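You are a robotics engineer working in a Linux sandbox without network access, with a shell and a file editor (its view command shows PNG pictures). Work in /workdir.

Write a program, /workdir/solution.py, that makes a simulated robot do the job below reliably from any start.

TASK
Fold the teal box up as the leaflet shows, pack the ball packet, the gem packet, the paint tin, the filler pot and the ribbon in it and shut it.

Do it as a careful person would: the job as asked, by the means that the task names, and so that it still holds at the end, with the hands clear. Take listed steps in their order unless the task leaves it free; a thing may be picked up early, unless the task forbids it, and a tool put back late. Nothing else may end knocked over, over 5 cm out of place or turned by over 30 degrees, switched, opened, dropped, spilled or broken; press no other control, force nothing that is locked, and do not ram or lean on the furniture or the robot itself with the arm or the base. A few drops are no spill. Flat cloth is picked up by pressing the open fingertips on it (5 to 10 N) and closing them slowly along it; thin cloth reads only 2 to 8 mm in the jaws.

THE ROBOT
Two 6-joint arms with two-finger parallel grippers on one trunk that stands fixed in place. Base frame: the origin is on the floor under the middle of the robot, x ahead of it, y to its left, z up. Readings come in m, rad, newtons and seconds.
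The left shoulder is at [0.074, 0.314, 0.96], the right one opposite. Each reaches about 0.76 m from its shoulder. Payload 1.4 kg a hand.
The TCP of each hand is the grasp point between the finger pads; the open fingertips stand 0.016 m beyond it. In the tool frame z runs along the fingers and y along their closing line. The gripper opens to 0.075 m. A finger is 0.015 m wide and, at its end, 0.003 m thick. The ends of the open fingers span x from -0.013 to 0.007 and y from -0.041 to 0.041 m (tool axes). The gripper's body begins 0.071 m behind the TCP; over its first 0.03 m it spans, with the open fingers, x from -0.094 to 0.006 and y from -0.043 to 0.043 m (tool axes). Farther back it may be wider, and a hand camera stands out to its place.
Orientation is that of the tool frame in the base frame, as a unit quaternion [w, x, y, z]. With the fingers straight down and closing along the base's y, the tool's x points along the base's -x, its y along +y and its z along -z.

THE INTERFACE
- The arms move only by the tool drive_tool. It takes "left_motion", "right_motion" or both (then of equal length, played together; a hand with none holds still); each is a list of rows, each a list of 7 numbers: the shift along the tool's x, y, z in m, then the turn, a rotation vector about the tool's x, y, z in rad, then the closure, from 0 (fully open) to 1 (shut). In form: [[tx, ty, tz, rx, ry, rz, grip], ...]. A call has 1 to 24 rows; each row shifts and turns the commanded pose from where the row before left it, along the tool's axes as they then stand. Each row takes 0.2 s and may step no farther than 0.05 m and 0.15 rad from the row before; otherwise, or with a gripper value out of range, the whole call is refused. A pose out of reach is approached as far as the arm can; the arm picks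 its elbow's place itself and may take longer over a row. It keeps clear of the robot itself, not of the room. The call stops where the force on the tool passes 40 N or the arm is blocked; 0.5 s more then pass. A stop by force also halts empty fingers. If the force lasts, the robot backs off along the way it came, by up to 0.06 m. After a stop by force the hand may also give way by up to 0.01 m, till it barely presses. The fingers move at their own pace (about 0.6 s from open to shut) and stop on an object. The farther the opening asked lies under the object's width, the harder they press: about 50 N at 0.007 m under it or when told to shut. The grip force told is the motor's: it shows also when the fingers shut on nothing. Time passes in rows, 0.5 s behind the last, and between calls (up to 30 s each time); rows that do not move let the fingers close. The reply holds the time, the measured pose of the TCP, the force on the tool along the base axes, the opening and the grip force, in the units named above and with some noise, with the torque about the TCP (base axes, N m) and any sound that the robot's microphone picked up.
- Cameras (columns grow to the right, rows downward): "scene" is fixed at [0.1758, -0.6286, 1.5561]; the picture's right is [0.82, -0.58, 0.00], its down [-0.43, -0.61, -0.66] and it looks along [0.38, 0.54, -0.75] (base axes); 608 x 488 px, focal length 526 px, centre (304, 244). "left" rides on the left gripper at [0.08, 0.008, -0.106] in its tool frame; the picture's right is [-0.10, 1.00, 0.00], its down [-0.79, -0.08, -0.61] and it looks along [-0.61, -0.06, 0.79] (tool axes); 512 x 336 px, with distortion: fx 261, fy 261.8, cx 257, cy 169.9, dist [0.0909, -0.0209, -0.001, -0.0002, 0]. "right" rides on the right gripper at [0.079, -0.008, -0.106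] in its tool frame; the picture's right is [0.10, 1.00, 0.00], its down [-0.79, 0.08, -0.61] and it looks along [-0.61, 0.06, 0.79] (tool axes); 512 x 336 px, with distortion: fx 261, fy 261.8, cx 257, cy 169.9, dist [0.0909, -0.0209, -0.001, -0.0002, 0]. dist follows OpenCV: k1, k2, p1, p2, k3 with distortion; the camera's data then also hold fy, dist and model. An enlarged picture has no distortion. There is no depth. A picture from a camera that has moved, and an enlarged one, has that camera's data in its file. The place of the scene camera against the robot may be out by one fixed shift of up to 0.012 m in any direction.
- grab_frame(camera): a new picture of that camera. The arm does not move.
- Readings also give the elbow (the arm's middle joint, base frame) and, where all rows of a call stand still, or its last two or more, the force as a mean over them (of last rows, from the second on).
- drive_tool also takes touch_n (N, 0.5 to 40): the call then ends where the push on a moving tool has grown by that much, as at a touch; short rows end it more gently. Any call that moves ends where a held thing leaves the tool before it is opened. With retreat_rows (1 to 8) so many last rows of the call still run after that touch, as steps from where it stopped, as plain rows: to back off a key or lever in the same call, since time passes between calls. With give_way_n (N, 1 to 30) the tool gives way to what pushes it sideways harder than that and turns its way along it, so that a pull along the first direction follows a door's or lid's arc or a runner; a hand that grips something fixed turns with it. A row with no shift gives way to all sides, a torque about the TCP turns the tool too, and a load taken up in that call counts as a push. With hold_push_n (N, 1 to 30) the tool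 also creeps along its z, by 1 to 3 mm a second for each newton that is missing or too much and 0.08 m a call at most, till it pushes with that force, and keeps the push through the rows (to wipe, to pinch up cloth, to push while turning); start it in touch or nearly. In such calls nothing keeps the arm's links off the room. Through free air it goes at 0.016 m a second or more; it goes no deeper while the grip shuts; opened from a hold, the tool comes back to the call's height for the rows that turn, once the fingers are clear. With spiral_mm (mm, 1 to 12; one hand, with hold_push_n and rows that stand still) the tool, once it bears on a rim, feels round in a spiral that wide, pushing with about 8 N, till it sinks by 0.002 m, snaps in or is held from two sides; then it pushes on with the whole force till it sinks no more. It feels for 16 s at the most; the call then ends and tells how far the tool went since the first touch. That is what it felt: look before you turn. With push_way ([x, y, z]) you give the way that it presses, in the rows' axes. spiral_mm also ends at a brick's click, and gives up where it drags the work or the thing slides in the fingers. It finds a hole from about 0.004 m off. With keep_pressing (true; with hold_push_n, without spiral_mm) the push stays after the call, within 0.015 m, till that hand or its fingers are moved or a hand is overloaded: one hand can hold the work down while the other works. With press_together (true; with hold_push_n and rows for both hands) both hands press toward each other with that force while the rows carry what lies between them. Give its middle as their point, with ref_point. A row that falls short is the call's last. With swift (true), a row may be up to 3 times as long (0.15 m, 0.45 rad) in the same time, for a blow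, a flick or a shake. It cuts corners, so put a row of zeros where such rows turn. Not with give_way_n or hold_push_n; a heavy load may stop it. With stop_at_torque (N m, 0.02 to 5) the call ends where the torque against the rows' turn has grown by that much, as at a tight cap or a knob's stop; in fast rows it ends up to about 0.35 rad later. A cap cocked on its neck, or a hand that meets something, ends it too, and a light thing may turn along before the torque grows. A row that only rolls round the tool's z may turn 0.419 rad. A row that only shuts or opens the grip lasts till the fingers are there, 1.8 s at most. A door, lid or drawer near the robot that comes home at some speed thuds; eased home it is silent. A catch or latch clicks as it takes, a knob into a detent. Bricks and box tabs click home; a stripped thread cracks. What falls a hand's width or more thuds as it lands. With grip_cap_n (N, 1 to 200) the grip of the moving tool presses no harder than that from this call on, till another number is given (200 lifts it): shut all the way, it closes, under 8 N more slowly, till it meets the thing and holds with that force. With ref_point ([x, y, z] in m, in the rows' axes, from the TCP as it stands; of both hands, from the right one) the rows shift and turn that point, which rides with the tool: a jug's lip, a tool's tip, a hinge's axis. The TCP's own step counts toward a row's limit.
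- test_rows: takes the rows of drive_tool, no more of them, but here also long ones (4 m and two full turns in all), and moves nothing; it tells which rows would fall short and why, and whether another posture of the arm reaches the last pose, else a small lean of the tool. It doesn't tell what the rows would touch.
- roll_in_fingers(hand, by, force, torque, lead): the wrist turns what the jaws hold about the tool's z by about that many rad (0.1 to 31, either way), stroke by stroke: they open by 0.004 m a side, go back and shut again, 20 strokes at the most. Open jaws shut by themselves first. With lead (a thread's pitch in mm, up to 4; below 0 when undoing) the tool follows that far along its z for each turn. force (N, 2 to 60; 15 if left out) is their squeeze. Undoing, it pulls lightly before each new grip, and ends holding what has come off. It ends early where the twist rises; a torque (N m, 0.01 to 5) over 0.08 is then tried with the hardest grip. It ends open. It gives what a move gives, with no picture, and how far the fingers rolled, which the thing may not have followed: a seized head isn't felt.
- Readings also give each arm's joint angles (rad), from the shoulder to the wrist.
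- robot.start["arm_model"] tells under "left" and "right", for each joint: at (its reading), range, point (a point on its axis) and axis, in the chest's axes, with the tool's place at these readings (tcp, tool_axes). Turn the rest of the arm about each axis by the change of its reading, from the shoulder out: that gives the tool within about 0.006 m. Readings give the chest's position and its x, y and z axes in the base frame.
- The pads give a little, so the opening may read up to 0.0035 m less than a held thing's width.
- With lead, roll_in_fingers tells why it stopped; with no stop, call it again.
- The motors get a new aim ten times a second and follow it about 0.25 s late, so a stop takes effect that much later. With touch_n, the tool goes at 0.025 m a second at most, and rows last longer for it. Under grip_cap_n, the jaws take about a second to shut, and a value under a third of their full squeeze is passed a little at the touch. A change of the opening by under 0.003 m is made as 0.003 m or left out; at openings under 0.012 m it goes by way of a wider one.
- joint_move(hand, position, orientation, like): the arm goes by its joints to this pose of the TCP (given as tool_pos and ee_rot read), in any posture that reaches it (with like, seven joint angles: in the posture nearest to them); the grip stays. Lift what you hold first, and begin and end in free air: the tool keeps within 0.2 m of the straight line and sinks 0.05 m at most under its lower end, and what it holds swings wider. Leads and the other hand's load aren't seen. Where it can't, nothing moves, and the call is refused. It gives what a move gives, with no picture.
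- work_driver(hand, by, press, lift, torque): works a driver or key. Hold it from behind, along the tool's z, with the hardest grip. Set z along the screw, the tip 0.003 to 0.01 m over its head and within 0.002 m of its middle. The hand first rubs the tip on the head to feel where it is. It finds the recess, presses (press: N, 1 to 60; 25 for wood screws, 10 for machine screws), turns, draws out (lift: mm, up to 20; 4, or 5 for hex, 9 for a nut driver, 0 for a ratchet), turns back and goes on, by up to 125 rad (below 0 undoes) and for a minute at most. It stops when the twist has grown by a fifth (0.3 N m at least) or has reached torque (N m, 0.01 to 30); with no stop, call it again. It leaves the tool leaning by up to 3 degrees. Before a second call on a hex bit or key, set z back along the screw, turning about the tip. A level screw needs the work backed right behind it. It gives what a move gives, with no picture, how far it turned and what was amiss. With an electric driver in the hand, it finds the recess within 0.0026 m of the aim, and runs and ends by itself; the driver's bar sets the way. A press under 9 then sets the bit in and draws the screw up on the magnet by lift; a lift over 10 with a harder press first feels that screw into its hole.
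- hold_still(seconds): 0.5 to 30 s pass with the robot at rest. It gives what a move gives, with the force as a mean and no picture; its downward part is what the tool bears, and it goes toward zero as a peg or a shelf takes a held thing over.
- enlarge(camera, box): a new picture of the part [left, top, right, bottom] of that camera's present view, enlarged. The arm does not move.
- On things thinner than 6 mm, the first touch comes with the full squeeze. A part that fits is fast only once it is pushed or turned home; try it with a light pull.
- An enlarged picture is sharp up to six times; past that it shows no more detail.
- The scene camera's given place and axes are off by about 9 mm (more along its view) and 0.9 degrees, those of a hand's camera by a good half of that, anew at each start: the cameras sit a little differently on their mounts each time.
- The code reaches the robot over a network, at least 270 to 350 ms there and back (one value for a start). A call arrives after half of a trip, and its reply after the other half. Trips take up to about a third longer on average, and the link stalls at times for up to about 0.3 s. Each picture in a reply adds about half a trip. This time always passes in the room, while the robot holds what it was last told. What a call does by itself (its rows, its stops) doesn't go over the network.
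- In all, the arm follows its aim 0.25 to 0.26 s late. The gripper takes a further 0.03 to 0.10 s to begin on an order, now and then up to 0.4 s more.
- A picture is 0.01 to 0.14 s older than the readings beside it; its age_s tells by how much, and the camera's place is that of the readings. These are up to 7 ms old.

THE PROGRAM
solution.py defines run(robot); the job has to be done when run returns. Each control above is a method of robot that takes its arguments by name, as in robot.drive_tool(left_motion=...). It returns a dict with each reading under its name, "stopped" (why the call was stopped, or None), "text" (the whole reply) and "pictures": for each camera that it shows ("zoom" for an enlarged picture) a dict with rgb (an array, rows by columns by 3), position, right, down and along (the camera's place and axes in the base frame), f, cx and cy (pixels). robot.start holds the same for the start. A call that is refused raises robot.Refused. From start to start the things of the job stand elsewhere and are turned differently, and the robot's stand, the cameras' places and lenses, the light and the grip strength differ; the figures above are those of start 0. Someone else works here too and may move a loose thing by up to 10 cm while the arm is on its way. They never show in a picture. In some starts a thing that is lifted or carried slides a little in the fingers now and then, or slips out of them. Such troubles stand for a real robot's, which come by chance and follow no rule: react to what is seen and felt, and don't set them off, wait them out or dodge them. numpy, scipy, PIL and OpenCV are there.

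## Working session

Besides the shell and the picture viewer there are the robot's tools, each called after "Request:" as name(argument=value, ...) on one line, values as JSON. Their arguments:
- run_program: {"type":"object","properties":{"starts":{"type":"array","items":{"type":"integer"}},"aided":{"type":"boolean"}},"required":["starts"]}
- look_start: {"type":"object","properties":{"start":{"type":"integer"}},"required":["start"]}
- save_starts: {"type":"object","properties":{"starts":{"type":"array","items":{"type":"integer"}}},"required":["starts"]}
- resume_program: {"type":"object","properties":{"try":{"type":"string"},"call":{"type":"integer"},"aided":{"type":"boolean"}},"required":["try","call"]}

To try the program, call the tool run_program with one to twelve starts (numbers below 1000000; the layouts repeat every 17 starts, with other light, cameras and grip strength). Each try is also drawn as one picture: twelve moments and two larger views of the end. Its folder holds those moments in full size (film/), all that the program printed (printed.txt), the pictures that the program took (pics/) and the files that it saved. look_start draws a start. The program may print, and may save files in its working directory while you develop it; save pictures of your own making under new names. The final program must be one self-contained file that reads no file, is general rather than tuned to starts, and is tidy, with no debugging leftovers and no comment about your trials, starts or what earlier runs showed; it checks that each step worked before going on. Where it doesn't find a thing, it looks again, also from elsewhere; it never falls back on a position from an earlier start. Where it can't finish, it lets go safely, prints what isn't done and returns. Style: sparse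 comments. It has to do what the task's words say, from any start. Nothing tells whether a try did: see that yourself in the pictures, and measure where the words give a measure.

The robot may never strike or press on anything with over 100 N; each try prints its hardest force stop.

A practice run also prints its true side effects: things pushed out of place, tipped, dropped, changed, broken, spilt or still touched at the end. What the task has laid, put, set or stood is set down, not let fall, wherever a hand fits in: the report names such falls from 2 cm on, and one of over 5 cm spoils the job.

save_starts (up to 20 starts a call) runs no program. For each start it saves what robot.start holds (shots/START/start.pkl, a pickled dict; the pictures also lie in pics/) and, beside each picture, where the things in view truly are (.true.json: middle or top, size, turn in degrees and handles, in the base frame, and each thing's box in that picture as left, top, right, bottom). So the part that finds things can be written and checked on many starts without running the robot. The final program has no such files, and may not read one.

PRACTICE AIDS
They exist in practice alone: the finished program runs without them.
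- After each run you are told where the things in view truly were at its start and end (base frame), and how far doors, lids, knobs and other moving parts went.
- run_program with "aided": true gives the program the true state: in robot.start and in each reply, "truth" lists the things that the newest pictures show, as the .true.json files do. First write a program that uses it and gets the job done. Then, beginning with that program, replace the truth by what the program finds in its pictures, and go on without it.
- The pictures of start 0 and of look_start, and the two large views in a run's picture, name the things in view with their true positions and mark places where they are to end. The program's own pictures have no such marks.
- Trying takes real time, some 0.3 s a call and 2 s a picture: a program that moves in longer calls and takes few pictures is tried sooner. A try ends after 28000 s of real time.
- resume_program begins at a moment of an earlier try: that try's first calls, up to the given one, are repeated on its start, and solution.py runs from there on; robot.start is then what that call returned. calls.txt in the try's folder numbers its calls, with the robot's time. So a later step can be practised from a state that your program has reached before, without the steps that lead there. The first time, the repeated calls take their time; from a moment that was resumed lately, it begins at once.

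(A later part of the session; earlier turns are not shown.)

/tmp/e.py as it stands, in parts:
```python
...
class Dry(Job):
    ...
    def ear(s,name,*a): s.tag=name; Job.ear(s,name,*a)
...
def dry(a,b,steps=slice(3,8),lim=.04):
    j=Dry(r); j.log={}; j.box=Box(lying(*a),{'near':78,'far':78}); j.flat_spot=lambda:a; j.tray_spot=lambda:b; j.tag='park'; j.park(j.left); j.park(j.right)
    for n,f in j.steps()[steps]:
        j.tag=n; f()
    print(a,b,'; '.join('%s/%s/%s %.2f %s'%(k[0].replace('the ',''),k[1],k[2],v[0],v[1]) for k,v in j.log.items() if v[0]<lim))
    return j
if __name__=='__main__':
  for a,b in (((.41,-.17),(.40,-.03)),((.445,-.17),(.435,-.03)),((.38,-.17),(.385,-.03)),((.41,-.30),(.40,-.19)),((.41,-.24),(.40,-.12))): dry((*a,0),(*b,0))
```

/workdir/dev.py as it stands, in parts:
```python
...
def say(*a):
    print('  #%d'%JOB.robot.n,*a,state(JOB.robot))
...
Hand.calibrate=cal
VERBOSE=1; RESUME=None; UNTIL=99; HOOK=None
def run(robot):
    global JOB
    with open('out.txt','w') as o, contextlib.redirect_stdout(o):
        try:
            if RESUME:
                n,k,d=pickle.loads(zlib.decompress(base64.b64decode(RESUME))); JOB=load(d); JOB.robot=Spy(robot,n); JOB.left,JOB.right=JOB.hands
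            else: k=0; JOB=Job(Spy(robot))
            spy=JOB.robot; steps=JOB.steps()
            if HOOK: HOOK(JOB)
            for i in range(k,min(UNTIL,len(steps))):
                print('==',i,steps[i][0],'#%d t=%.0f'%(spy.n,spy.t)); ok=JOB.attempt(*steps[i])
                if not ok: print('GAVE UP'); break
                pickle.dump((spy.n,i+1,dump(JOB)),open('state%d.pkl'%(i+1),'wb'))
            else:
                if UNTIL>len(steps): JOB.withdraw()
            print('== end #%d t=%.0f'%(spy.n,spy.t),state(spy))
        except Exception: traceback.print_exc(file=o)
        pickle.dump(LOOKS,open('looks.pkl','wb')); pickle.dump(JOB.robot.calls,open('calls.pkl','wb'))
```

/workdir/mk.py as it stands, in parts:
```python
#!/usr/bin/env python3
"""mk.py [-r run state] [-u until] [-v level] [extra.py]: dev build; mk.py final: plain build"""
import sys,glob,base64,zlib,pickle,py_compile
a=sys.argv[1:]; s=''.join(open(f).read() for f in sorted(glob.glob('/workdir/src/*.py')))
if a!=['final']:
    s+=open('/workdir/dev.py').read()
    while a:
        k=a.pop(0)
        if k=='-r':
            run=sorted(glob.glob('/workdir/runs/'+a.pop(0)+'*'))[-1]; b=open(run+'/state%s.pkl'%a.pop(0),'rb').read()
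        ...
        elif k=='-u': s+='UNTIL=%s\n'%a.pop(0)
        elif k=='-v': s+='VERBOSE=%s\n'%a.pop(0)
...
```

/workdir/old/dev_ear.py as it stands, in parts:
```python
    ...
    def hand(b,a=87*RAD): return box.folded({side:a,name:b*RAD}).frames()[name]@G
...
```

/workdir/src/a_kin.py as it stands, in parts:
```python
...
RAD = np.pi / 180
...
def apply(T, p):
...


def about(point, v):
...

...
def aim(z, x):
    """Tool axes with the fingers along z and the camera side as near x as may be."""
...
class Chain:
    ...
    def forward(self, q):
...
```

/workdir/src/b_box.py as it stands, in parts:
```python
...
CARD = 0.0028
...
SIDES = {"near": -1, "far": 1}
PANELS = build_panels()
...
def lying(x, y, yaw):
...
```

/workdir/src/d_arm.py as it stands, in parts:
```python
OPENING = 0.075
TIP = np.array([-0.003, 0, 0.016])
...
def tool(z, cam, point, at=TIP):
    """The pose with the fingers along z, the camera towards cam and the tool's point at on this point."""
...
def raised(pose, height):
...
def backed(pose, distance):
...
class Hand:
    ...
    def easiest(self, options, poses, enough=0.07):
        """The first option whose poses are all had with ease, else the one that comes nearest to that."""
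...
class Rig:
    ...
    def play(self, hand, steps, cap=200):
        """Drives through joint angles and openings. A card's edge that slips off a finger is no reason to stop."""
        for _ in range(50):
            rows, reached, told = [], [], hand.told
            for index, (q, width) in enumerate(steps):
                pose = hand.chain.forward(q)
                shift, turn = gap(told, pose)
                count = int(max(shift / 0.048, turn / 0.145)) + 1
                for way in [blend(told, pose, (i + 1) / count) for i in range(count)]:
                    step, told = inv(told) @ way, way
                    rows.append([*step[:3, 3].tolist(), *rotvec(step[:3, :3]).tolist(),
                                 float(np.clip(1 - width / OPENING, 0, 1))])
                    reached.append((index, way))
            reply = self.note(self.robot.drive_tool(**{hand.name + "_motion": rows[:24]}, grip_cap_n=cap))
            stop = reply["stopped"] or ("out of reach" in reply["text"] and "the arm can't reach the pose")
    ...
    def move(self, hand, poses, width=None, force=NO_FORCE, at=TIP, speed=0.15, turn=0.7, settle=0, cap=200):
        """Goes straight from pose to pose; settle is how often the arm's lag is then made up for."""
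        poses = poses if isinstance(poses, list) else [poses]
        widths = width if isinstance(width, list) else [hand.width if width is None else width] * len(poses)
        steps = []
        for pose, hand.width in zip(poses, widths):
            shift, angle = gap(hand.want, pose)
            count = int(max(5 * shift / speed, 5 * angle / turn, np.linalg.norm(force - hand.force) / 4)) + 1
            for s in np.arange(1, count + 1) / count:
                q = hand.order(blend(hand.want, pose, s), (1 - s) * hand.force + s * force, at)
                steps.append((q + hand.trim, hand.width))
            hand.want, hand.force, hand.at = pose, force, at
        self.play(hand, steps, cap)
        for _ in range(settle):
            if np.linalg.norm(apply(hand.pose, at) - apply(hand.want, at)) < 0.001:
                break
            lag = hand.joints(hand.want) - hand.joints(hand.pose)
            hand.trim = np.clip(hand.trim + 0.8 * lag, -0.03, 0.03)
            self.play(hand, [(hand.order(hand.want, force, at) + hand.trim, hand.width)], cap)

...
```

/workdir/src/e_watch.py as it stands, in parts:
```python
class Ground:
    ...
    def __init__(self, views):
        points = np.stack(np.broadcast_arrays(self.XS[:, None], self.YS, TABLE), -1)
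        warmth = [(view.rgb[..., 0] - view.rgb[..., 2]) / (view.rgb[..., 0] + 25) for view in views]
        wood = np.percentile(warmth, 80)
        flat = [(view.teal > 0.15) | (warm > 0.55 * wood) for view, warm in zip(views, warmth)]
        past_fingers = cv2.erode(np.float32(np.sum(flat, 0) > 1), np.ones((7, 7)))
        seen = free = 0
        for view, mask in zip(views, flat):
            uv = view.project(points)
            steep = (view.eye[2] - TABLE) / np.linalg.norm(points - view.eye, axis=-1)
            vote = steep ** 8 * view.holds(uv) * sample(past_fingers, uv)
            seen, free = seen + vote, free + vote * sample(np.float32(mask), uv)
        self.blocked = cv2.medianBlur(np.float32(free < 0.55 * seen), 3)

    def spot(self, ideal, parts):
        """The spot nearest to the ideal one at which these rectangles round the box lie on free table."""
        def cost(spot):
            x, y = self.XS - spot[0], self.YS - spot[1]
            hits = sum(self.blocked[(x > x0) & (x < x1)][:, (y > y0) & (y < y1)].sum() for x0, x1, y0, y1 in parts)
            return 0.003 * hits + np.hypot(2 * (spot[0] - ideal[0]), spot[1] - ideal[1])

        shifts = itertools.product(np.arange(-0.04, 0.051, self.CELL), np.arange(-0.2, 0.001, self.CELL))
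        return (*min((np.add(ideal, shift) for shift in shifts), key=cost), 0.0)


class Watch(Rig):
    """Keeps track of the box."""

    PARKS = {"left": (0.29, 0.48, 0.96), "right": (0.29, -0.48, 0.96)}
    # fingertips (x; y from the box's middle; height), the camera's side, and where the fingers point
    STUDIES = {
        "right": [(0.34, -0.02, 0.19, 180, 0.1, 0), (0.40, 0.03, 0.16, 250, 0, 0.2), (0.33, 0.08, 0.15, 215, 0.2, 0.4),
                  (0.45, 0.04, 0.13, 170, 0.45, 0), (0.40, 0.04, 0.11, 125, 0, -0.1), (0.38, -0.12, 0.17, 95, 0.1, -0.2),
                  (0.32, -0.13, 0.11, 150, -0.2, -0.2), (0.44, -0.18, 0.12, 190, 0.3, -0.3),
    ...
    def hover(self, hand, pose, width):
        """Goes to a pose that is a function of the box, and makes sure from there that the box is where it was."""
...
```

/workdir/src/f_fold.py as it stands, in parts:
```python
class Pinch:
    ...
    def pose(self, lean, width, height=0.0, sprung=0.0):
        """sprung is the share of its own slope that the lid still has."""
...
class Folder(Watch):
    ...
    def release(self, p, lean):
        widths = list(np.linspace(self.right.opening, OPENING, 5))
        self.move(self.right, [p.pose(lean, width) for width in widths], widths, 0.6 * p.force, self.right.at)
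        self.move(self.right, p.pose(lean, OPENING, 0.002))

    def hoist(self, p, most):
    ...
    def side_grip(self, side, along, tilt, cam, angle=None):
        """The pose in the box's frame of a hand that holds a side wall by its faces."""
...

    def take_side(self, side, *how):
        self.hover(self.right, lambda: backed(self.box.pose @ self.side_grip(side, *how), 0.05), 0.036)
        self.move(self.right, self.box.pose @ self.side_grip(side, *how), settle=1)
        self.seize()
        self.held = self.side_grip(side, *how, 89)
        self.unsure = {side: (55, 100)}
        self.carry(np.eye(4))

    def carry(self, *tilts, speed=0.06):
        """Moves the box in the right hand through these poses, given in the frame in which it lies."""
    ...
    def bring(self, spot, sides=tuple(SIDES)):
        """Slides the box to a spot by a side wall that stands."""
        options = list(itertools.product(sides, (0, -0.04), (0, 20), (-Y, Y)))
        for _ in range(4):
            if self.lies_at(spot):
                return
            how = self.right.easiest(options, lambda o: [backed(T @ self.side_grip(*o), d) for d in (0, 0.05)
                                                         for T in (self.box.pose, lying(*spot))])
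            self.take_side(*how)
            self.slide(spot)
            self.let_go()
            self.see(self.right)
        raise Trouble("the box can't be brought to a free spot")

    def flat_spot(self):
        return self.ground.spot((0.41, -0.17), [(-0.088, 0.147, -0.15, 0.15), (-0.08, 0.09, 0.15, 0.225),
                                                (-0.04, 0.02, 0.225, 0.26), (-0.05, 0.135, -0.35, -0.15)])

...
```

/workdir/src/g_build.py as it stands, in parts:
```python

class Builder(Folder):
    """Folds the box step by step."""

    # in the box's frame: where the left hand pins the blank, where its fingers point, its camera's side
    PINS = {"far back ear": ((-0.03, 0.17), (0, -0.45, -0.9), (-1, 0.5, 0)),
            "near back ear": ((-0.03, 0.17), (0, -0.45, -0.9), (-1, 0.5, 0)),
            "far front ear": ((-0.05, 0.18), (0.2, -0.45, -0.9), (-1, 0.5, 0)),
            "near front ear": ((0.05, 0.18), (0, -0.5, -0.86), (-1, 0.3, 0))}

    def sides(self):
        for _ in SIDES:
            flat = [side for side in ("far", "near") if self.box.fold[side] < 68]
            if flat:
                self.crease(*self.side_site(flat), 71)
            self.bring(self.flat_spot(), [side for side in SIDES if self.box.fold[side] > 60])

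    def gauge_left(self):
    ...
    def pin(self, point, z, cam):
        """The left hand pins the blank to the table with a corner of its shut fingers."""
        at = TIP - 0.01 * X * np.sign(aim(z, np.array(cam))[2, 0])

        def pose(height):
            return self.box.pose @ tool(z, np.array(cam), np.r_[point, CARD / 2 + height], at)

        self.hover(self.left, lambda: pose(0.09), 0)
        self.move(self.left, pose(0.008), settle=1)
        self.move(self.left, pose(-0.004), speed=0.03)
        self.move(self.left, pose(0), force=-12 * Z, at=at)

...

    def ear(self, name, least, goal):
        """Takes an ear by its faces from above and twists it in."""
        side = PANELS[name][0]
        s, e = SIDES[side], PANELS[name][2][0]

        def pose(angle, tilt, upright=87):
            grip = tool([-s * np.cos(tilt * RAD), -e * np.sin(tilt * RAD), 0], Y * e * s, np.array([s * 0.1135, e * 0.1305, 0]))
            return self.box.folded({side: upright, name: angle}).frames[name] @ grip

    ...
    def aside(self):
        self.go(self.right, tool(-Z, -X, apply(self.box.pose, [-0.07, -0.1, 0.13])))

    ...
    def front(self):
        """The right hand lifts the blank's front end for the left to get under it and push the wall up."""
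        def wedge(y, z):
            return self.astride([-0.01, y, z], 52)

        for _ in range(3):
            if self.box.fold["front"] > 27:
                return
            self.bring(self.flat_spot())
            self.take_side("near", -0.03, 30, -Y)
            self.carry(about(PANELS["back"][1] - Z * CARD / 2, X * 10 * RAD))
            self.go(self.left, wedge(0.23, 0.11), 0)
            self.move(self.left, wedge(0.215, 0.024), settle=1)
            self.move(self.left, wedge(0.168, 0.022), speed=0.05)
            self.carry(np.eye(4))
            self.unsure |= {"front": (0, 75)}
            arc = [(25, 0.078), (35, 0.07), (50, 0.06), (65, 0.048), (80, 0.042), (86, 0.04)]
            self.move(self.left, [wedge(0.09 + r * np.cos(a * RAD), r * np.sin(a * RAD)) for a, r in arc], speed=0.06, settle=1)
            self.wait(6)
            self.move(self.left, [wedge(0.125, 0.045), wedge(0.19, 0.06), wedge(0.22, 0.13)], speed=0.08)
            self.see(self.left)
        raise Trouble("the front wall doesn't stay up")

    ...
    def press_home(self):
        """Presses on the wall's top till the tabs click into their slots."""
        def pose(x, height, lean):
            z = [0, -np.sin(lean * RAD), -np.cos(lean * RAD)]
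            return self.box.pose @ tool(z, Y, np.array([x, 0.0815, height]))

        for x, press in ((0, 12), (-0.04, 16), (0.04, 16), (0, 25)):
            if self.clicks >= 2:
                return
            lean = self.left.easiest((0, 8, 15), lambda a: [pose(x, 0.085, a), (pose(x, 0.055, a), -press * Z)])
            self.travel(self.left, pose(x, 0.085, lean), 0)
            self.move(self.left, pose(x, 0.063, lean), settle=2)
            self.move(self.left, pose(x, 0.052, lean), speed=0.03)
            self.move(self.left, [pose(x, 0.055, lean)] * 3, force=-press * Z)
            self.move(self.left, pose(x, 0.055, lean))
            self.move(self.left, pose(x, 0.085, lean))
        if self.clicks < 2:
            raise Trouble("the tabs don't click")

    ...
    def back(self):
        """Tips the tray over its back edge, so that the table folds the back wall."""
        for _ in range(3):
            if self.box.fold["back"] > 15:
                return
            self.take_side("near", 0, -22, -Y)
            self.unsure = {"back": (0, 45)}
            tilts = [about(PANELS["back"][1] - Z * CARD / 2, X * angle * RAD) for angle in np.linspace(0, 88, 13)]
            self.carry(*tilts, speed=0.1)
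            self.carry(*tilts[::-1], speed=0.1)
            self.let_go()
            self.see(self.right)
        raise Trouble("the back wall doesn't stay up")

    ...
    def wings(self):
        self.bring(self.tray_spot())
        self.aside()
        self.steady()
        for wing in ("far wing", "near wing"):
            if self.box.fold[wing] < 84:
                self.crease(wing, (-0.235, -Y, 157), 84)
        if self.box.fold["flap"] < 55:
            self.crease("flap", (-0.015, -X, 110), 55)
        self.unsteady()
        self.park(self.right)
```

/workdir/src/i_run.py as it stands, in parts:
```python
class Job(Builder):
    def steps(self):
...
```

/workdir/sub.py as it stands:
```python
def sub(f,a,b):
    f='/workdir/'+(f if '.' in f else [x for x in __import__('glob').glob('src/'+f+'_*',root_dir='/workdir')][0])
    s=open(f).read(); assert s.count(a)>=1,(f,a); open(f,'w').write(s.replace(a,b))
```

```bash
cd /workdir && python3 - <<'E'
from sub import sub
s=open('src/e_watch.py').read()
a=s.index('        self.blocked = cv2'); b=s.index('class Watch')
s=s[:a]+'''        self.blocked = cv2.medianBlur(np.float32(free < 0.55 * seen), 3)
        off_table = self.blocked[:, (self.YS > -0.45) & (self.YS < -0.08)].mean(1) > 0.25
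        self.edge = self.XS[off_table & (self.XS < 0.42)].max(initial=0.15) + self.CELL / 2
        self.blocked[self.XS < self.edge + 0.015] = 0

    def spot(self, ideal, support, parts):
        """The spot nearest to the ideal one that is support behind the table's edge and has these rectangles free."""
        def cost(spot):
            x, y = self.XS - spot[0], self.YS - spot[1]
            hits = sum(self.blocked[(x > x0) & (x < x1)][:, (y > y0) & (y < y1)].sum() for x0, x1, y0, y1 in parts)
            overhang = max(0, self.edge + support - spot[0])
            return 0.01 * hits + 30 * overhang + np.hypot(2 * (spot[0] - ideal[0]), spot[1] - ideal[1])

        shifts = itertools.product(np.arange(-0.04, 0.061, self.CELL), np.arange(-0.2, 0.001, self.CELL))
        return (*min((np.add(ideal, shift) for shift in shifts), key=cost), 0.0)


'''+s[b:]
open('src/e_watch.py','w').write(s)
s=open('src/f_fold.py').read()
a=s.index('    def flat_spot')
s=s[:a]+'''    def flat_spot(self, support=0.045):
        return self.ground.spot((0.40, -0.17), support, [(-0.14, 0.147, -0.15, 0.15), (-0.09, 0.09, 0.15, 0.22),
                                                         (-0.04, 0.02, 0.22, 0.26), (-0.13, 0.135, -0.35, -0.15)])

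    def tray_spot(self, support=0.06):
        return self.ground.spot((0.39, -0.03), support, [(-0.095, 0.105, -0.15, 0.15), (-0.13, 0.135, -0.35, -0.15)])
'''
open('src/f_fold.py','w').write(s)
sub('f','''        self.move(self.right, p.pose(lean, OPENING, 0.002))
''','''        self.move(self.right, [p.pose(lean, OPENING, 0.003), p.pose(0, OPENING, 0.006)])
''')
sub('f','''    def take_side(self, side, *how):
''','''    def take_side(self, grips, *poses):
        """Seizes a side wall in the easiest of these ways, given the poses that the box is to have."""
        def key_poses(how):
            grip = self.side_grip(*how, 89)
            return [backed(self.box.pose @ grip, 0.05)] + [T @ grip for T in (self.box.pose, *poses)]

        side, *how = self.right.easiest(list(itertools.product(*grips)), key_poses, 0.1)
''')
sub('f','''        options = list(itertools.product(sides, (0, -0.04), (0, 20), (-Y, Y)))
''','')
sub('f','''            how = self.right.easiest(options, lambda o: [backed(T @ self.side_grip(*o), d) for d in (0, 0.05)
                                                         for T in (self.box.pose, lying(*spot))])
            self.take_side(*how)
''','''            self.take_side([sides, (0, -0.04), (0, 20), (-Y, Y)], lying(*spot), raised(lying(*spot), 0.05))
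''')
sub('g','''            self.bring(self.flat_spot(), [side for side in SIDES if self.box.fold[side] > 60])
''','''            standing = [side for side in SIDES if self.box.fold[side] > 60]
            self.bring(self.flat_spot() if "near" in standing else self.flat_spot(0.09), standing)
''')
s=open('src/g_build.py').read()
a=s.index('        at = TIP - 0.01'); b=s.index('    def ear(self')
s=s[:a]+'''        def pose(slant, height=0.0):
            way = np.array(z) * [1, slant, 1]
            return self.box.pose @ tool(way, np.array(cam), np.r_[point, CARD / 2 + height], at)

        at = TIP - 0.01 * X * np.sign(aim(z, np.array(cam))[2, 0])
        slant = self.left.easiest((1, 1.4, 1.9), lambda k: [backed(pose(k), 0.1), (pose(k), -12 * Z, at)], 0.1)
        self.hover(self.left, lambda: backed(pose(slant), 0.1), 0)
        self.move(self.left, pose(slant, 0.008), settle=1)
        self.move(self.left, pose(slant, -0.004), speed=0.03)
        self.move(self.left, pose(slant), force=-12 * Z, at=at)

    def unpin(self):
        self.move(self.left, self.left.want)
        self.move(self.left, backed(self.left.want, 0.1))

'''+s[b:]
s=s.replace('tool(-Z, -X, apply(self.box.pose, [-0.07, -0.1, 0.13]))','tool([0.25, 0, -1], -X, apply(self.box.pose, [-0.03, -0.12, 0.13]))')
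s=s.replace('''            self.take_side("near", -0.03, 30, -Y)
            self.carry(about(PANELS["back"][1] - Z * CARD / 2, X * 10 * RAD))
''','''            self.take_side(self.HOLD, self.box.pose @ tipped(10), lying(*self.tray_spot()))
            self.carry(tipped(10))
''')
s=s.replace('''            self.take_side("near", -0.03, 30, -Y)
''','''            self.take_side(self.HOLD, lying(*self.tray_spot()))
''')
s=s.replace('''            self.take_side("near", 0, -22, -Y)
            self.unsure = {"back": (0, 45)}
            tilts = [about(PANELS["back"][1] - Z * CARD / 2, X * angle * RAD) for angle in np.linspace(0, 88, 13)]
''','''            tilts = [tipped(angle) for angle in np.linspace(0, 88, 13)]
            self.take_side([["near"], (0, -0.03), (-22, -12, -32), (-Y, Y)], *(self.box.pose @ T for T in tilts[::3]))
            self.unsure = {"back": (0, 45)}
''')
s=s.replace('''class Builder(Folder):''','''def tipped(angle):
    return about(PANELS["back"][1] - Z * CARD / 2, X * angle * RAD)


class Builder(Folder):''')
s=s.replace('''

    def sides(self):''','''
    HOLD = [["near"], [-0.03], (30, 20), (-Y, Y)]

    def sides(self):''')
s=s.replace('''            z = [0, -np.sin(lean * RAD), -np.cos(lean * RAD)]
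            return self.box.pose @ tool(z, Y, np.array([x, 0.0815, height]))
''','''            return self.box.pose @ tool([lean, -0.5 * lean, -1], Y, np.array([x, 0.0815, height]))
''').replace('self.left.easiest((0, 8, 15), lambda a: [pose(x, 0.085, a)','self.left.easiest((0, 0.15, 0.3, 0.45), lambda a: [pose(x, 0.085, a)')
s=s.replace('''        self.bring(self.tray_spot())
        self.aside()''','''        self.bring(self.tray_spot(0.082))
        self.aside()''')
open('src/g_build.py','w').write(s)
sub('../tmp/e.py','j.flat_spot=lambda:a; j.tray_spot=lambda:b;','j.flat_spot=lambda s=0:a; j.tray_spot=lambda s=0:b;')
sub('../tmp/e.py','((.445,-.17),(.435,-.03))','((.40,-.17),(.44,-.03))')
E
python3 /tmp/e.py
```

```text
(0.41, -0.17, 0) (0.4, -0.03, 0) far front ear/r/ear 0.03 J6+; far front ear/r/seize 0.03 J6+; inner wall/l/press_home 0.02 other; wings and flap/r/aside 0.01 J4+
(0.4, -0.17, 0) (0.44, -0.03, 0) inner wall/l/press_home 0.02 other; far wing/r/crease 0.01 J3-; far wing/r/pinch -0.04 J4+
(0.38, -0.17, 0) (0.385, -0.03, 0) inner wall/l/press_home 0.03 other; wings and flap/r/aside 0.01 J4+
(0.41, -0.3, 0) (0.4, -0.19, 0) inner wall/l/press_home 0.02 other
(0.41, -0.24, 0) (0.4, -0.12, 0) inner wall/l/press_home 0.04 other; wings and flap/r/aside 0.01 J4+
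```

```bash
cd /workdir && python3 - <<'E'
from sub import sub
sub('d','''                steps.append((q + hand.trim, hand.width))
''','''                steps.append((q + hand.trim, hand.width))
''')
sub('d','''                pose = hand.chain.forward(q)
''','''                pose = hand.chain.forward(np.clip(q, *(hand.chain.range + [0.005, -0.005]).T))
''')
sub('g','((0, 12), (-0.04, 16), (0.04, 16), (0, 25))','((0.015, 12), (-0.02, 16), (0.045, 16), (0.01, 25))')
sub('dev.py','VERBOSE=1;','''def traced(cls,*names):
    for n in names:
        def f(self,*a,_f=getattr(cls,n),_n=n,**k):
            r=_f(self,*a,**k); say(_n); return r
        setattr(cls,n,f)
traced(Builder,'roll_over','press_home')
VERBOSE=1;''')
sub('dev.py',"                if not ok:","                if i==0: print('edge',JOB.ground.edge,np.round(JOB.flat_spot(),3).tolist(),np.round(JOB.tray_spot(),3).tolist())\n                if not ok:")
E
./mk.py
```

```text
(no output)
```

Request:
run_program(starts=[3,12,7,5], aided=true)

```text
start 3: the program ran to its end; ended at 570 s after 263 calls; force stops 0; side effects: none; picture: runs/056_start3/film.png
truly, at the start (base frame, m): teal box middle [0.424, -0.391, 0.741], turned 161.0 degrees; ball packet middle [0.439, 0.04, 0.758], turned 152.0 degrees; teal box inside top [0.424, -0.393, 0.743], turned 161.0 degrees; gem packet middle [0.441, 0.13, 0.757], turned 152.0 degrees; paint tin middle [0.551, 0.165, 0.758], turned 152.0 degrees; filler pot middle [0.48, 0.203, 0.758], turned 152.0 degrees; ribbon middle [0.512, 0.092, 0.757], turned 152.0 degrees; teal box right front ear middle [0.359, -0.25, 0.741], turned to -0.0 degrees (shut 90.0, open 0.0); teal box right side middle [0.322, -0.356, 0.741], turned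 to -0.0 degrees (shut 90.0, open 0.0); teal box wall top middle [0.471, -0.256, 0.741], turned to -0.0 degrees (shut 90.0, open 0.0); teal box front wall middle [0.461, -0.284, 0.741], turned to -0.0 degrees (shut 90.0, open 0.0); teal box inner wall middle [0.48, -0.228, 0.741], turned to -0.0 degrees (shut 90.0, open 0.0); teal box right back ear middle [0.285, -0.462, 0.741], turned to 0.0 degrees (shut 90.0, open 0.0); teal box left front ear middle [0.563, -0.32, 0.741], turned to -0.0 degrees (shut 90.0, open 0.0); teal box back wall middle [0.387, -0.498, 0.741], turned to -0.0 degrees (shut 90.0, open 0.0); teal box left side middle [0.526, -0.426, 0.741], turned to -0.0 degrees (shut 90.0, open 0.0)
truly, at the end (base frame, m): teal box middle [0.385, -0.245, 0.742], turned 178.0 degrees; ball packet middle [0.439, 0.041, 0.758], turned 152.0 degrees; teal box inside top [0.385, -0.246, 0.743], turned 178.0 degrees; ribbon middle [0.512, 0.093, 0.757], turned 152.0 degrees; teal box right lid wing middle [0.281, -0.466, 0.742], turned to 0.4 degrees (shut 90.0, open 0.0); teal box right back ear middle [0.322, -0.327, 0.775], turned to 87.3 degrees (shut 90.0, open 0.0); teal box lid middle [0.378, -0.466, 0.741], turned to -0.0 degrees (shut 90.0, open 0.0); teal box lid flap middle [0.375, -0.569, 0.742], turned to 0.0 degrees (shut 90.0, open 0.0); teal box back wall middle [0.382, -0.358, 0.741], turned to 0.0 degrees (shut 90.0, open 0.0); teal box left back ear middle [0.44, -0.331, 0.773], turned to 87.8 degrees (shut 90.0, open 0.0); teal box left lid wing middle [0.476, -0.472, 0.742], turned to 0.5 degrees (shut 90.0, open 0.0); teal box right side middle [0.296, -0.242, 0.767], turned to 73.1 degrees (shut 90.0, open 0.0); teal box left side middle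 [0.472, -0.247, 0.768], turned to 78.9 degrees (shut 90.0, open 0.0); teal box right front ear middle [0.3, -0.129, 0.767], turned to 0.0 degrees (shut 90.0, open 0.0); teal box front wall middle [0.389, -0.131, 0.742], turned to 0.0 degrees (shut 90.0, open 0.0); leaflet middle [0.686, -0.371, 0.873], turned -98.0 degrees
truly, parts that move: teal box right front ear turns from 90 (shut) to 0 (open) degrees: -0 at the start, -0 to -0 on the way, 0 at the end; teal box right side turns from 90 (shut) to 0 (open) degrees: -0 at the start, -0 to 127.1 on the way, 73.1 at the end; teal box wall top turns from 90 (shut) to 0 (open) degrees: -0 at the start, -0.1 to 1 on the way, -0.1 at the end; teal box front wall turns from 90 (shut) to 0 (open) degrees: -0 at the start, -3.6 to 0.4 on the way, 0 at the end; teal box inner wall turns from 90 (shut) to 0 (open) degrees: -0 at the start, -0 to 1.7 on the way, 0 at the end; teal box right back ear turns from 90 (shut) to 0 (open) degrees: 0 at the start, 0 to 148 on the way, 87.3 at the end; teal box left front ear turns from 90 (shut) to 0 (open) degrees: -0 at the start, -0.9 to 8.2 on the way, 1.4 at the end; teal box back wall turns from 90 (shut) to 0 (open) degrees: -0 at the start, -0.5 to 0.9 on the way, 0 at the end

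start 12: the program ran to its end; ended at 701 s after 314 calls; force stops 0; side effects: none; picture: runs/056_start12/film.png
truly, at the start (base frame, m): teal box middle [0.503, -0.131, 0.741], turned 169.0 degrees; ball packet middle [0.491, 0.269, 0.758], turned 65.0 degrees; teal box inside top [0.503, -0.133, 0.743], turned 169.0 degrees; gem packet middle [0.58, 0.272, 0.757], turned 65.0 degrees; paint tin middle [0.623, 0.165, 0.758], turned 65.0 degrees; filler pot middle [0.656, 0.237, 0.758], turned 65.0 degrees; ribbon middle [0.547, 0.199, 0.757], turned 65.0 degrees; teal box right front ear middle [0.417, -0.001, 0.741], turned to -0.0 degrees (shut 90.0, open 0.0); teal box right side middle [0.397, -0.111, 0.741], turned to -0.0 degrees (shut 90.0, open 0.0); teal box right back ear middle [0.376, -0.222, 0.741], turned to 0.0 degrees (shut 90.0, open 0.0); teal box front wall middle [0.524, -0.02, 0.741], turned to -0.0 degrees (shut 90.0, open 0.0); teal box wall top middle [0.529, 0.01, 0.741], turned to -0.0 degrees (shut 90.0, open 0.0); teal box inner wall middle [0.535, 0.039, 0.741], turned to -0.0 degrees (shut 90.0, open 0.0); teal box back wall middle [0.482, -0.243, 0.741], turned to -0.0 degrees (shut 90.0, open 0.0); teal box right lid wing middle [0.366, -0.334, 0.741], turned to 0.0 degrees (shut 90.0, open 0.0); teal box left front ear middle [0.63, -0.04, 0.741], turned to -0.0 degrees (shut 90.0, open 0.0)
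truly, at the end (base frame, m): teal box middle [0.461, -0.136, 0.742], turned 178.0 degrees; teal box inside top [0.461, -0.137, 0.743], turned 178.0 degrees; gem packet middle [0.58, 0.272, 0.757], turned 65.0 degrees; paint tin middle [0.623, 0.165, 0.758], turned 65.0 degrees; filler pot middle [0.656, 0.237, 0.758], turned 65.0 degrees; ribbon middle [0.547, 0.199, 0.757], turned 65.0 degrees; teal box right lid wing middle [0.354, -0.356, 0.742], turned to 0.2 degrees (shut 90.0, open 0.0); teal box lid flap middle [0.448, -0.46, 0.742], turned to 0.0 degrees (shut 90.0, open 0.0); teal box lid middle [0.452, -0.357, 0.741], turned to 0.0 degrees (shut 90.0, open 0.0); teal box right back ear middle [0.4, -0.217, 0.773], turned to 87.8 degrees (shut 90.0, open 0.0); teal box left lid wing middle [0.549, -0.364, 0.742], turned to 0.1 degrees (shut 90.0, open 0.0); teal box back wall middle [0.456, -0.249, 0.741], turned to 0.0 degrees (shut 90.0, open 0.0); teal box left back ear middle [0.516, -0.222, 0.773], turned to 87.5 degrees (shut 90.0, open 0.0); supplies board middle [0.553, 0.24, 0.758], turned 65.0 degrees; teal box right side middle [0.375, -0.132, 0.768], turned to 78.8 degrees (shut 90.0, open 0.0)
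truly, parts that move: teal box right front ear turns from 90 (shut) to 0 (open) degrees: -0 at the start, -1.5 to -0 on the way, -1.4 at the end; teal box right side turns from 90 (shut) to 0 (open) degrees: -0 at the start, -0 to 135.1 on the way, 78.8 at the end; teal box right back ear turns from 90 (shut) to 0 (open) degrees: 0 at the start, -1.5 to 148.9 on the way, 87.8 at the end; teal box front wall turns from 90 (shut) to 0 (open) degrees: -0 at the start, -2.9 to 0.6 on the way, 0 at the end; teal box wall top turns from 90 (shut) to 0 (open) degrees: -0 at the start, -0.1 to 0.7 on the way, -0.1 at the end; teal box inner wall turns from 90 (shut) to 0 (open) degrees: -0 at the start, -0 to 1.5 on the way, 0 at the end; teal box back wall turns from 90 (shut) to 0 (open) degrees: -0 at the start, -0.9 to 0.7 on the way, 0 at the end; teal box right lid wing turns from 90 (shut) to 0 (open) degrees: 0 at the start, 0 to 0.2 on the way, 0.2 at the end

start 7: the program ran to its end; ended at 710 s after 317 calls; force stops 0; side effects: none; picture: runs/056_start7/film.png
truly, at the start (base frame, m): teal box middle [0.4, -0.177, 0.741], turned 173.0 degrees; ball packet middle [0.422, 0.274, 0.758], turned 70.0 degrees; teal box inside top [0.4, -0.179, 0.743], turned 173.0 degrees; gem packet middle [0.511, 0.283, 0.757], turned 70.0 degrees; paint tin middle [0.561, 0.179, 0.758], turned 70.0 degrees; filler pot middle [0.589, 0.254, 0.758], turned 70.0 degrees; ribbon middle [0.483, 0.208, 0.757], turned 70.0 degrees; teal box right front ear middle [0.306, -0.053, 0.741], turned to -0.0 degrees (shut 90.0, open 0.0); teal box right side middle [0.292, -0.165, 0.741], turned to -0.0 degrees (shut 90.0, open 0.0); teal box front wall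 middle [0.413, -0.065, 0.741], turned to -0.0 degrees (shut 90.0, open 0.0); teal box wall top middle [0.417, -0.035, 0.741], turned to -0.0 degrees (shut 90.0, open 0.0); teal box inner wall middle [0.42, -0.006, 0.741], turned to -0.0 degrees (shut 90.0, open 0.0); supplies board middle [0.486, 0.25, 0.758], turned 70.0 degrees; teal box right back ear middle [0.279, -0.276, 0.741], turned to 0.0 degrees (shut 90.0, open 0.0); teal box back wall middle [0.386, -0.29, 0.741], turned to -0.0 degrees (shut 90.0, open 0.0); teal box left front ear middle [0.52, -0.078, 0.741], turned to -0.0 degrees (shut 90.0, open 0.0)
truly, at the end (base frame, m): teal box middle [0.403, -0.14, 0.742], turned 177.0 degrees; ball packet middle [0.422, 0.274, 0.758], turned 70.0 degrees; teal box inside top [0.403, -0.141, 0.743], turned 177.0 degrees; gem packet middle [0.511, 0.283, 0.757], turned 70.0 degrees; paint tin middle [0.561, 0.179, 0.758], turned 70.0 degrees; filler pot middle [0.589, 0.254, 0.758], turned 70.0 degrees; ribbon middle [0.483, 0.208, 0.757], turned 70.0 degrees; teal box lid flap middle [0.387, -0.464, 0.742], turned to 0.0 degrees (shut 90.0, open 0.0); teal box right lid wing middle [0.295, -0.359, 0.742], turned to 0.0 degrees (shut 90.0, open 0.0); teal box lid middle [0.392, -0.361, 0.741], turned to -0.0 degrees (shut 90.0, open 0.0); teal box left lid wing middle [0.49, -0.369, 0.742], turned to 0.7 degrees (shut 90.0, open 0.0); teal box right back ear middle [0.338, -0.221, 0.775], turned to 87.0 degrees (shut 90.0, open 0.0); teal box back wall middle [0.397, -0.253, 0.741], turned to 0.0 degrees (shut 90.0, open 0.0); teal box left back ear middle [0.456, -0.227, 0.773], turned to 87.5 degrees (shut 90.0, open 0.0); supplies board middle [0.486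, 0.25, 0.758], turned 70.0 degrees; teal box right side middle [0.314, -0.135, 0.767], turned to 72.8 degrees (shut 90.0, open 0.0)
truly, parts that move: teal box right front ear turns from 90 (shut) to 0 (open) degrees: -0 at the start, -0 to 0.1 on the way, 0 at the end; teal box right side turns from 90 (shut) to 0 (open) degrees: -0 at the start, -0 to 124.3 on the way, 72.8 at the end; teal box front wall turns from 90 (shut) to 0 (open) degrees: -0 at the start, -3.4 to 0.2 on the way, -0 at the end; teal box wall top turns from 90 (shut) to 0 (open) degrees: -0 at the start, -0.1 to 1 on the way, -0 at the end; teal box inner wall turns from 90 (shut) to 0 (open) degrees: -0 at the start, -0 to 1.8 on the way, 0 at the end; teal box right back ear turns from 90 (shut) to 0 (open) degrees: 0 at the start, -0.2 to 147.6 on the way, 87 at the end; teal box back wall turns from 90 (shut) to 0 (open) degrees: -0 at the start, -0.2 to 1.3 on the way, 0 at the end; teal box left front ear turns from 90 (shut) to 0 (open) degrees: -0 at the start, -1.1 to 15.9 on the way, 3.8 at the end

start 5: the program ran to its end; ended at 825 s after 366 calls; force stops 2, the hardest at 40 N; side effects: none; picture: runs/056_start5/film.png
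truly, at the start (base frame, m): teal box middle [0.358, -0.183, 0.741], turned 176.0 degrees; ball packet middle [0.39, 0.312, 0.758], turned 5.0 degrees; teal box inside top [0.358, -0.185, 0.743], turned 176.0 degrees; gem packet middle [0.437, 0.236, 0.757], turned 5.0 degrees; paint tin middle [0.365, 0.146, 0.758], turned 5.0 degrees; filler pot middle [0.444, 0.153, 0.758], turned 5.0 degrees; ribbon middle [0.357, 0.229, 0.757], turned 5.0 degrees; supplies board middle [0.396, 0.244, 0.758], turned 5.0 degrees; teal box right front ear middle [0.258, -0.064, 0.741], turned to -0.0 degrees (shut 90.0, open 0.0); teal box right side middle [0.25, -0.176, 0.741], turned to -0.0 degrees (shut 90.0, open 0.0); teal box front wall middle [0.365, -0.07, 0.741], turned to -0.0 degrees (shut 90.0, open 0.0); teal box wall top middle [0.367, -0.04, 0.741], turned to -0.0 degrees (shut 90.0, open 0.0); teal box inner wall middle [0.369, -0.011, 0.741], turned to -0.0 degrees (shut 90.0, open 0.0); teal box left front ear middle [0.473, -0.077, 0.741], turned to -0.0 degrees (shut 90.0, open 0.0); teal box right back ear middle [0.243, -0.288, 0.741], turned to 0.0 degrees (shut 90.0, open 0.0); teal box left side middle [0.466, -0.19, 0.741], turned to -0.0 degrees (shut 90.0, open 0.0)
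truly, at the end (base frame, m): teal box middle [0.39, -0.157, 0.742], turned 177.0 degrees; ball packet middle [0.39, 0.312, 0.758], turned 5.0 degrees; teal box inside top [0.39, -0.158, 0.743], turned 177.0 degrees; gem packet middle [0.437, 0.236, 0.757], turned 5.0 degrees; paint tin middle [0.365, 0.146, 0.758], turned 5.0 degrees; filler pot middle [0.444, 0.153, 0.758], turned 5.0 degrees; ribbon middle [0.357, 0.229, 0.757], turned 5.0 degrees; teal box lid flap middle [0.375, -0.481, 0.742], turned to 0.0 degrees (shut 90.0, open 0.0); teal box right lid wing middle [0.282, -0.376, 0.742], turned to 0.4 degrees (shut 90.0, open 0.0); teal box lid middle [0.38, -0.378, 0.741], turned to 0.0 degrees (shut 90.0, open 0.0); teal box right back ear middle [0.324, -0.238, 0.776], turned to 87.4 degrees (shut 90.0, open 0.0); teal box left lid wing middle [0.477, -0.386, 0.742], turned to 0.7 degrees (shut 90.0, open 0.0); teal box back wall middle [0.385, -0.27, 0.741], turned to -0.0 degrees (shut 90.0, open 0.0); supplies board middle [0.396, 0.244, 0.758], turned 5.0 degrees; teal box left back ear middle [0.444, -0.244, 0.773], turned to 87.7 degrees (shut 90.0, open 0.0); teal box right side middle [0.3, -0.152, 0.767], turned to 71.4 degrees (shut 90.0, open 0.0)
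truly, parts that move: teal box right front ear turns from 90 (shut) to 0 (open) degrees: -0 at the start, -0 to 0.1 on the way, 0.1 at the end; teal box right side turns from 90 (shut) to 0 (open) degrees: -0 at the start, -0 to 122.1 on the way, 71.4 at the end; teal box front wall turns from 90 (shut) to 0 (open) degrees: -0 at the start, -4.7 to 0.3 on the way, 0 at the end; teal box wall top turns from 90 (shut) to 0 (open) degrees: -0 at the start, -0.1 to 1.4 on the way, -0 at the end; teal box inner wall turns from 90 (shut) to 0 (open) degrees: -0 at the start, -0 to 2.3 on the way, 0 at the end; teal box left front ear turns from 90 (shut) to 0 (open) degrees: -0 at the start, -0 to 14.6 on the way, 1.2 at the end; teal box right back ear turns from 90 (shut) to 0 (open) degrees: 0 at the start, -0.4 to 148 on the way, 87.4 at the end; teal box left side turns from 90 (shut) to 0 (open) degrees: -0 at the start, -0 to 134 on the way, 78.6 at the end
```

```bash
cd /workdir && cat runs/056_start7/out.txt | cut -c1-170; echo; for s in 3 12 5; do echo "#### $s"; awk '/== 3 the ears/{exit} 1' runs/056_start$s/out.txt | grep -v "^ cal" | cut -c1-150; done
```

```text
== 0 finding the box #0 t=0
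 look #18 r n110 0.96 BAD T(0.400 -0.177 -7) e(-7 -9 0.0 z3.8)
 cal right 11 miss [1.3 2.5 2.3 3.  1.2 4.2 2.  1.4 1.5 1.8 0.7] dq [-0.3 -1.7  0.4  0.   2.6  0.6] base [ 1.2  0.  -2.4] cam [-2.6  0.   0. ]
edge 0.19250000000000003 [0.4, -0.17, 0.0] [0.39, -0.03, 0.0]
== 1 the side walls #36 t=84
 look #55 r n115 0.99 T(0.398 -0.177 -7) e(1 -10 -0.5 z0.2) far 7/8
 look #72 r n93 0.98 T(0.398 -0.177 -7) e(0 -9 -0.5 z0.1) far 17/18
  ! #80 stopped in row 10 (right hand): the held thing left the tool
 look #89 r n94 0.98 T(0.394 -0.176 -6) e(1 -11 -1.4 z-0.1) far 22/23
  ! #97 stopped in row 17 (right hand): the held thing left the tool
 look #108 r n86 0.93 T(0.403 -0.176 -7) e(-0 -11 -0.9 z0.6) far 79/80
 look #121 r n95 0.97 T(0.394 -0.159 0) e(1 -9 -1.0 z0.6) far 79/80
 look #140 r n98 0.98 T(0.395 -0.159 0) e(2 -10 -0.8 z0.3) near 19/18
 look #157 r n99 0.99 T(0.395 -0.159 0) e(3 -9 -0.6 z0.1) near 32/32
  ! #165 stopped in row 9 (right hand): the held thing left the tool
  ! #166 stopped in row 3 (right hand): the held thing left the tool
  ! #167 stopped in row 5 (right hand): the held thing left the tool
 look #178 r n96 0.99 T(0.394 -0.160 0) e(2 -10 -0.8 z0.4) near 73/73
== 2 gauging the left arm #180 t=361
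 look #197 l n135 0.99 BAD T(0.394 -0.160 0) e(5 -14 -0.6 z0.8)
 cal left 8 miss [1.5 2.1 1.  0.9 1.  1.2 2.  1.3] dq [ 1.1 -1.7 -0.   1.8  1.6  1.6] base [15.8 -7.  -1.4] cam [-5.1  2.  -2.2]
== 3 the ears #204 t=424
 look #223 r n118 0.90 T(0.395 -0.160 0) e(-3 -11 -1.0 z1.6) far 79/80 fbe 89/88
 look #237 r n174 0.89 T(0.393 -0.161 0) e(-1 -10 -1.4 z1.2) near 73/73 nbe 88/87
  ! #254 right hand out of reach, approached as far as the arm can: row 4 (row 4: the arm would meet the other arm; short by 0.004 m and 0.07 rad)
Trouble with the ears: the arm can't reach the pose
 look #264 l n198 0.81 UNSHOWN T(0.398 -0.156 -1) e(2 -15 -0.2 z-0.4) near 65/73 far 77/? ffe 99/1
 look #267 l n197 0.94 T(0.398 -0.156 -1) e(3 -12 -0.6 z-0.3) far 81/80 ffe 1/1
  ! #282 right hand out of reach, approached as far as the arm can: row 6 (row 6: the arm would meet the other arm; short by 0.005 m and 0.087 rad)
Trouble with the ears: the arm can't reach the pose
 look #292 l n297 0.92 UNSHOWN T(0.400 -0.149 -2) e(4 -13 -0.6 z-0.1) far 81/? ffe 124/4
 look #295 l n196 0.94 T(0.400 -0.149 -2) e(3 -11 -0.6 z-0.6) far 81/80 ffe 4/4
  ! #310 right hand out of reach, approached as far as the arm can: row 5 (row 5: the arm would meet the other arm; short by 0.004 m and 0.07 rad)
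Trouble with the ears: the arm can't reach the pose
GAVE UP
== end #317 t=710 T(0.403 -0.140 -3) near 73 nbe 87 fbe 88

#### 3
== 0 finding the box #0 t=0
edge 0.20750000000000005 [0.39, -0.255, 0.0] [0.37, -0.18, 0.0]
== 1 the side walls #32 t=68
 look #51 r n127 0.97 T(0.423 -0.391 -19) e(8 -9 -0.6 z-0.5) far 5/6
 look #66 r n99 0.99 T(0.423 -0.391 -19) e(8 -9 -0.6 z-0.3) far 22/22
  ! #74 stopped in row 10 (right hand): the held thing left the tool
  ! #75 stopped in row 4 (right hand): the held thing left the tool
  ! #76 stopped in row 3 (right hand): the held thing left the tool
 look #87 r n82 0.96 T(0.428 -0.390 -19) e(8 -9 -1.0 z-0.1) far 79/79
 look #101 r n110 0.92 T(0.383 -0.245 0) e(8 -8 -0.3 z-0.2) far 79/79
 look #120 r n106 0.98 T(0.383 -0.245 1) e(9 -8 -0.9 z-0.8) near 18/19
  ! #127 stopped in row 3 (right hand): the held thing left the tool
 look #137 r n104 0.97 T(0.386 -0.246 1) e(10 -8 -0.6 z-0.8) near 26/26
  ! #145 stopped in row 9 (right hand): the held thing left the tool
  ! #146 stopped in row 3 (right hand): the held thing left the tool
  ! #147 stopped in row 3 (right hand): the held thing left the tool
  ! #148 stopped in row 3 (right hand): the held thing left the tool
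 look #159 r n104 0.98 T(0.383 -0.251 1) e(9 -8 -0.9 z-0.4) near 74/73
== 2 gauging the left arm #161 t=314
#### 12
== 0 finding the box #0 t=0
 look #8 r n115 0.97 BAD T(0.503 -0.131 -11) e(15 13 1.5 z1.6)
edge 0.27250000000000013 [0.46, -0.17, 0.0] [0.42, -0.03, 0.0]
== 1 the side walls #36 t=85
 look #53 r n120 0.96 T(0.503 -0.131 -10) e(-1 -3 -0.7 z1.0) near 14/14
 look #69 r n116 0.95 T(0.503 -0.131 -10) e(-1 -3 -0.2 z1.0) near 23/24
  ! #76 stopped in row 15 (right hand): the held thing left the tool
 look #87 r n105 0.97 T(0.510 -0.131 -10) e(-2 -4 0.0 z1.1) near 62/62
 look #104 r n123 0.94 T(0.510 -0.131 -10) e(-2 -5 0.1 z0.9) near 80/80
 look #116 r n109 1.00 T(0.464 -0.164 1) e(-1 -6 -0.3 z1.1) near 80/80
 look #135 r n107 0.82 T(0.459 -0.164 1) e(0 -5 -0.7 z1.2) far 13/13
  ! #145 stopped in row 10 (right hand): the held thing left the tool
  ! #148 stopped in row 7 (right hand): the arm was blocked (hand on something outside)
Trouble with the side walls: stopped in row 7 (right hand): the arm was blocked (hand on something outside); the commanded pose is now the measured on
 look #157 r n137 0.91 T(0.457 -0.164 1) e(-1 -5 -0.7 z1.4) far 19/21
  ! #167 stopped in row 9 (right hand): the held thing left the tool
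 look #176 r n128 0.82 T(0.456 -0.164 1) e(-1 -6 -0.8 z0.1) far 28/31
  ! #184 stopped in row 10 (right hand): the held thing left the tool
  ! #185 stopped in row 3 (right hand): the held thing left the tool
  ! #186 stopped in row 3 (right hand): the held thing left the tool
 look #197 r n127 0.93 T(0.458 -0.161 1) e(-2 -6 -0.9 z-0.3) far 78/79
== 2 gauging the left arm #199 t=421
#### 5
== 0 finding the box #0 t=0
edge 0.20750000000000005 [0.4, -0.17, 0.0] [0.39, -0.04, 0.0]
== 1 the side walls #36 t=86
 look #55 r n131 0.94 T(0.356 -0.183 -3) e(17 -3 -0.7 z-0.1) far -1/0
  ! #65 stopped in row 10 (right hand): the force on the tool passed its limit at 40 N (the readings are from after the stop)
Trouble with the side walls: stopped in row 10 (right hand): the force on the tool passed its limit at 40 N (the readings are from after the stop); th
 look #74 r n129 0.95 T(0.355 -0.183 -3) e(15 -2 -0.3 z-0.3) far -0/0
 look #90 r n134 0.96 T(0.354 -0.182 -3) e(16 -4 -0.4 z-0.2) far 3/4
 look #107 r n94 0.91 T(0.353 -0.182 -3) e(16 -3 -0.3 z-0.2) far 13/14
 look #123 r n98 0.94 T(0.353 -0.182 -3) e(16 -3 -0.3 z-0.1) far 22/22
  ! #131 stopped in row 5 (right hand): the force on the tool passed its limit at 40 N (the readings are from after the stop)
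Trouble with the side walls: stopped in row 5 (right hand): the force on the tool passed its limit at 40 N (the readings are from after the stop); the
 look #140 r n97 0.95 T(0.345 -0.184 -3) e(16 -3 -0.2 z-0.0) far 23/22
  ! #148 stopped in row 16 (right hand): the held thing left the tool
 look #159 r n82 0.89 T(0.346 -0.180 -3) e(17 -5 -0.5 z0.7) far 79/78
 look #172 r n106 0.92 T(0.380 -0.168 -1) e(16 -3 0.3 z0.6) far 78/78
 look #190 r n101 1.00 T(0.380 -0.167 0) e(16 -3 -0.2 z-0.6) near 20/19
 look #207 r n99 0.98 T(0.381 -0.167 0) e(16 -3 0.1 z-0.4) near 32/31
  ! #214 stopped in row 9 (right hand): the held thing left the tool
  ! #215 stopped in row 3 (right hand): the held thing left the tool
  ! #216 stopped in row 5 (right hand): the held thing left the tool
 look #227 r n98 0.99 T(0.379 -0.170 0) e(16 -3 -0.2 z-0.2) near 72/72
== 2 gauging the left arm #229 t=470
 look #246 l n138 0.91 BAD T(0.379 -0.170 0) e(19 -7 -0.3 z-0.6)
```

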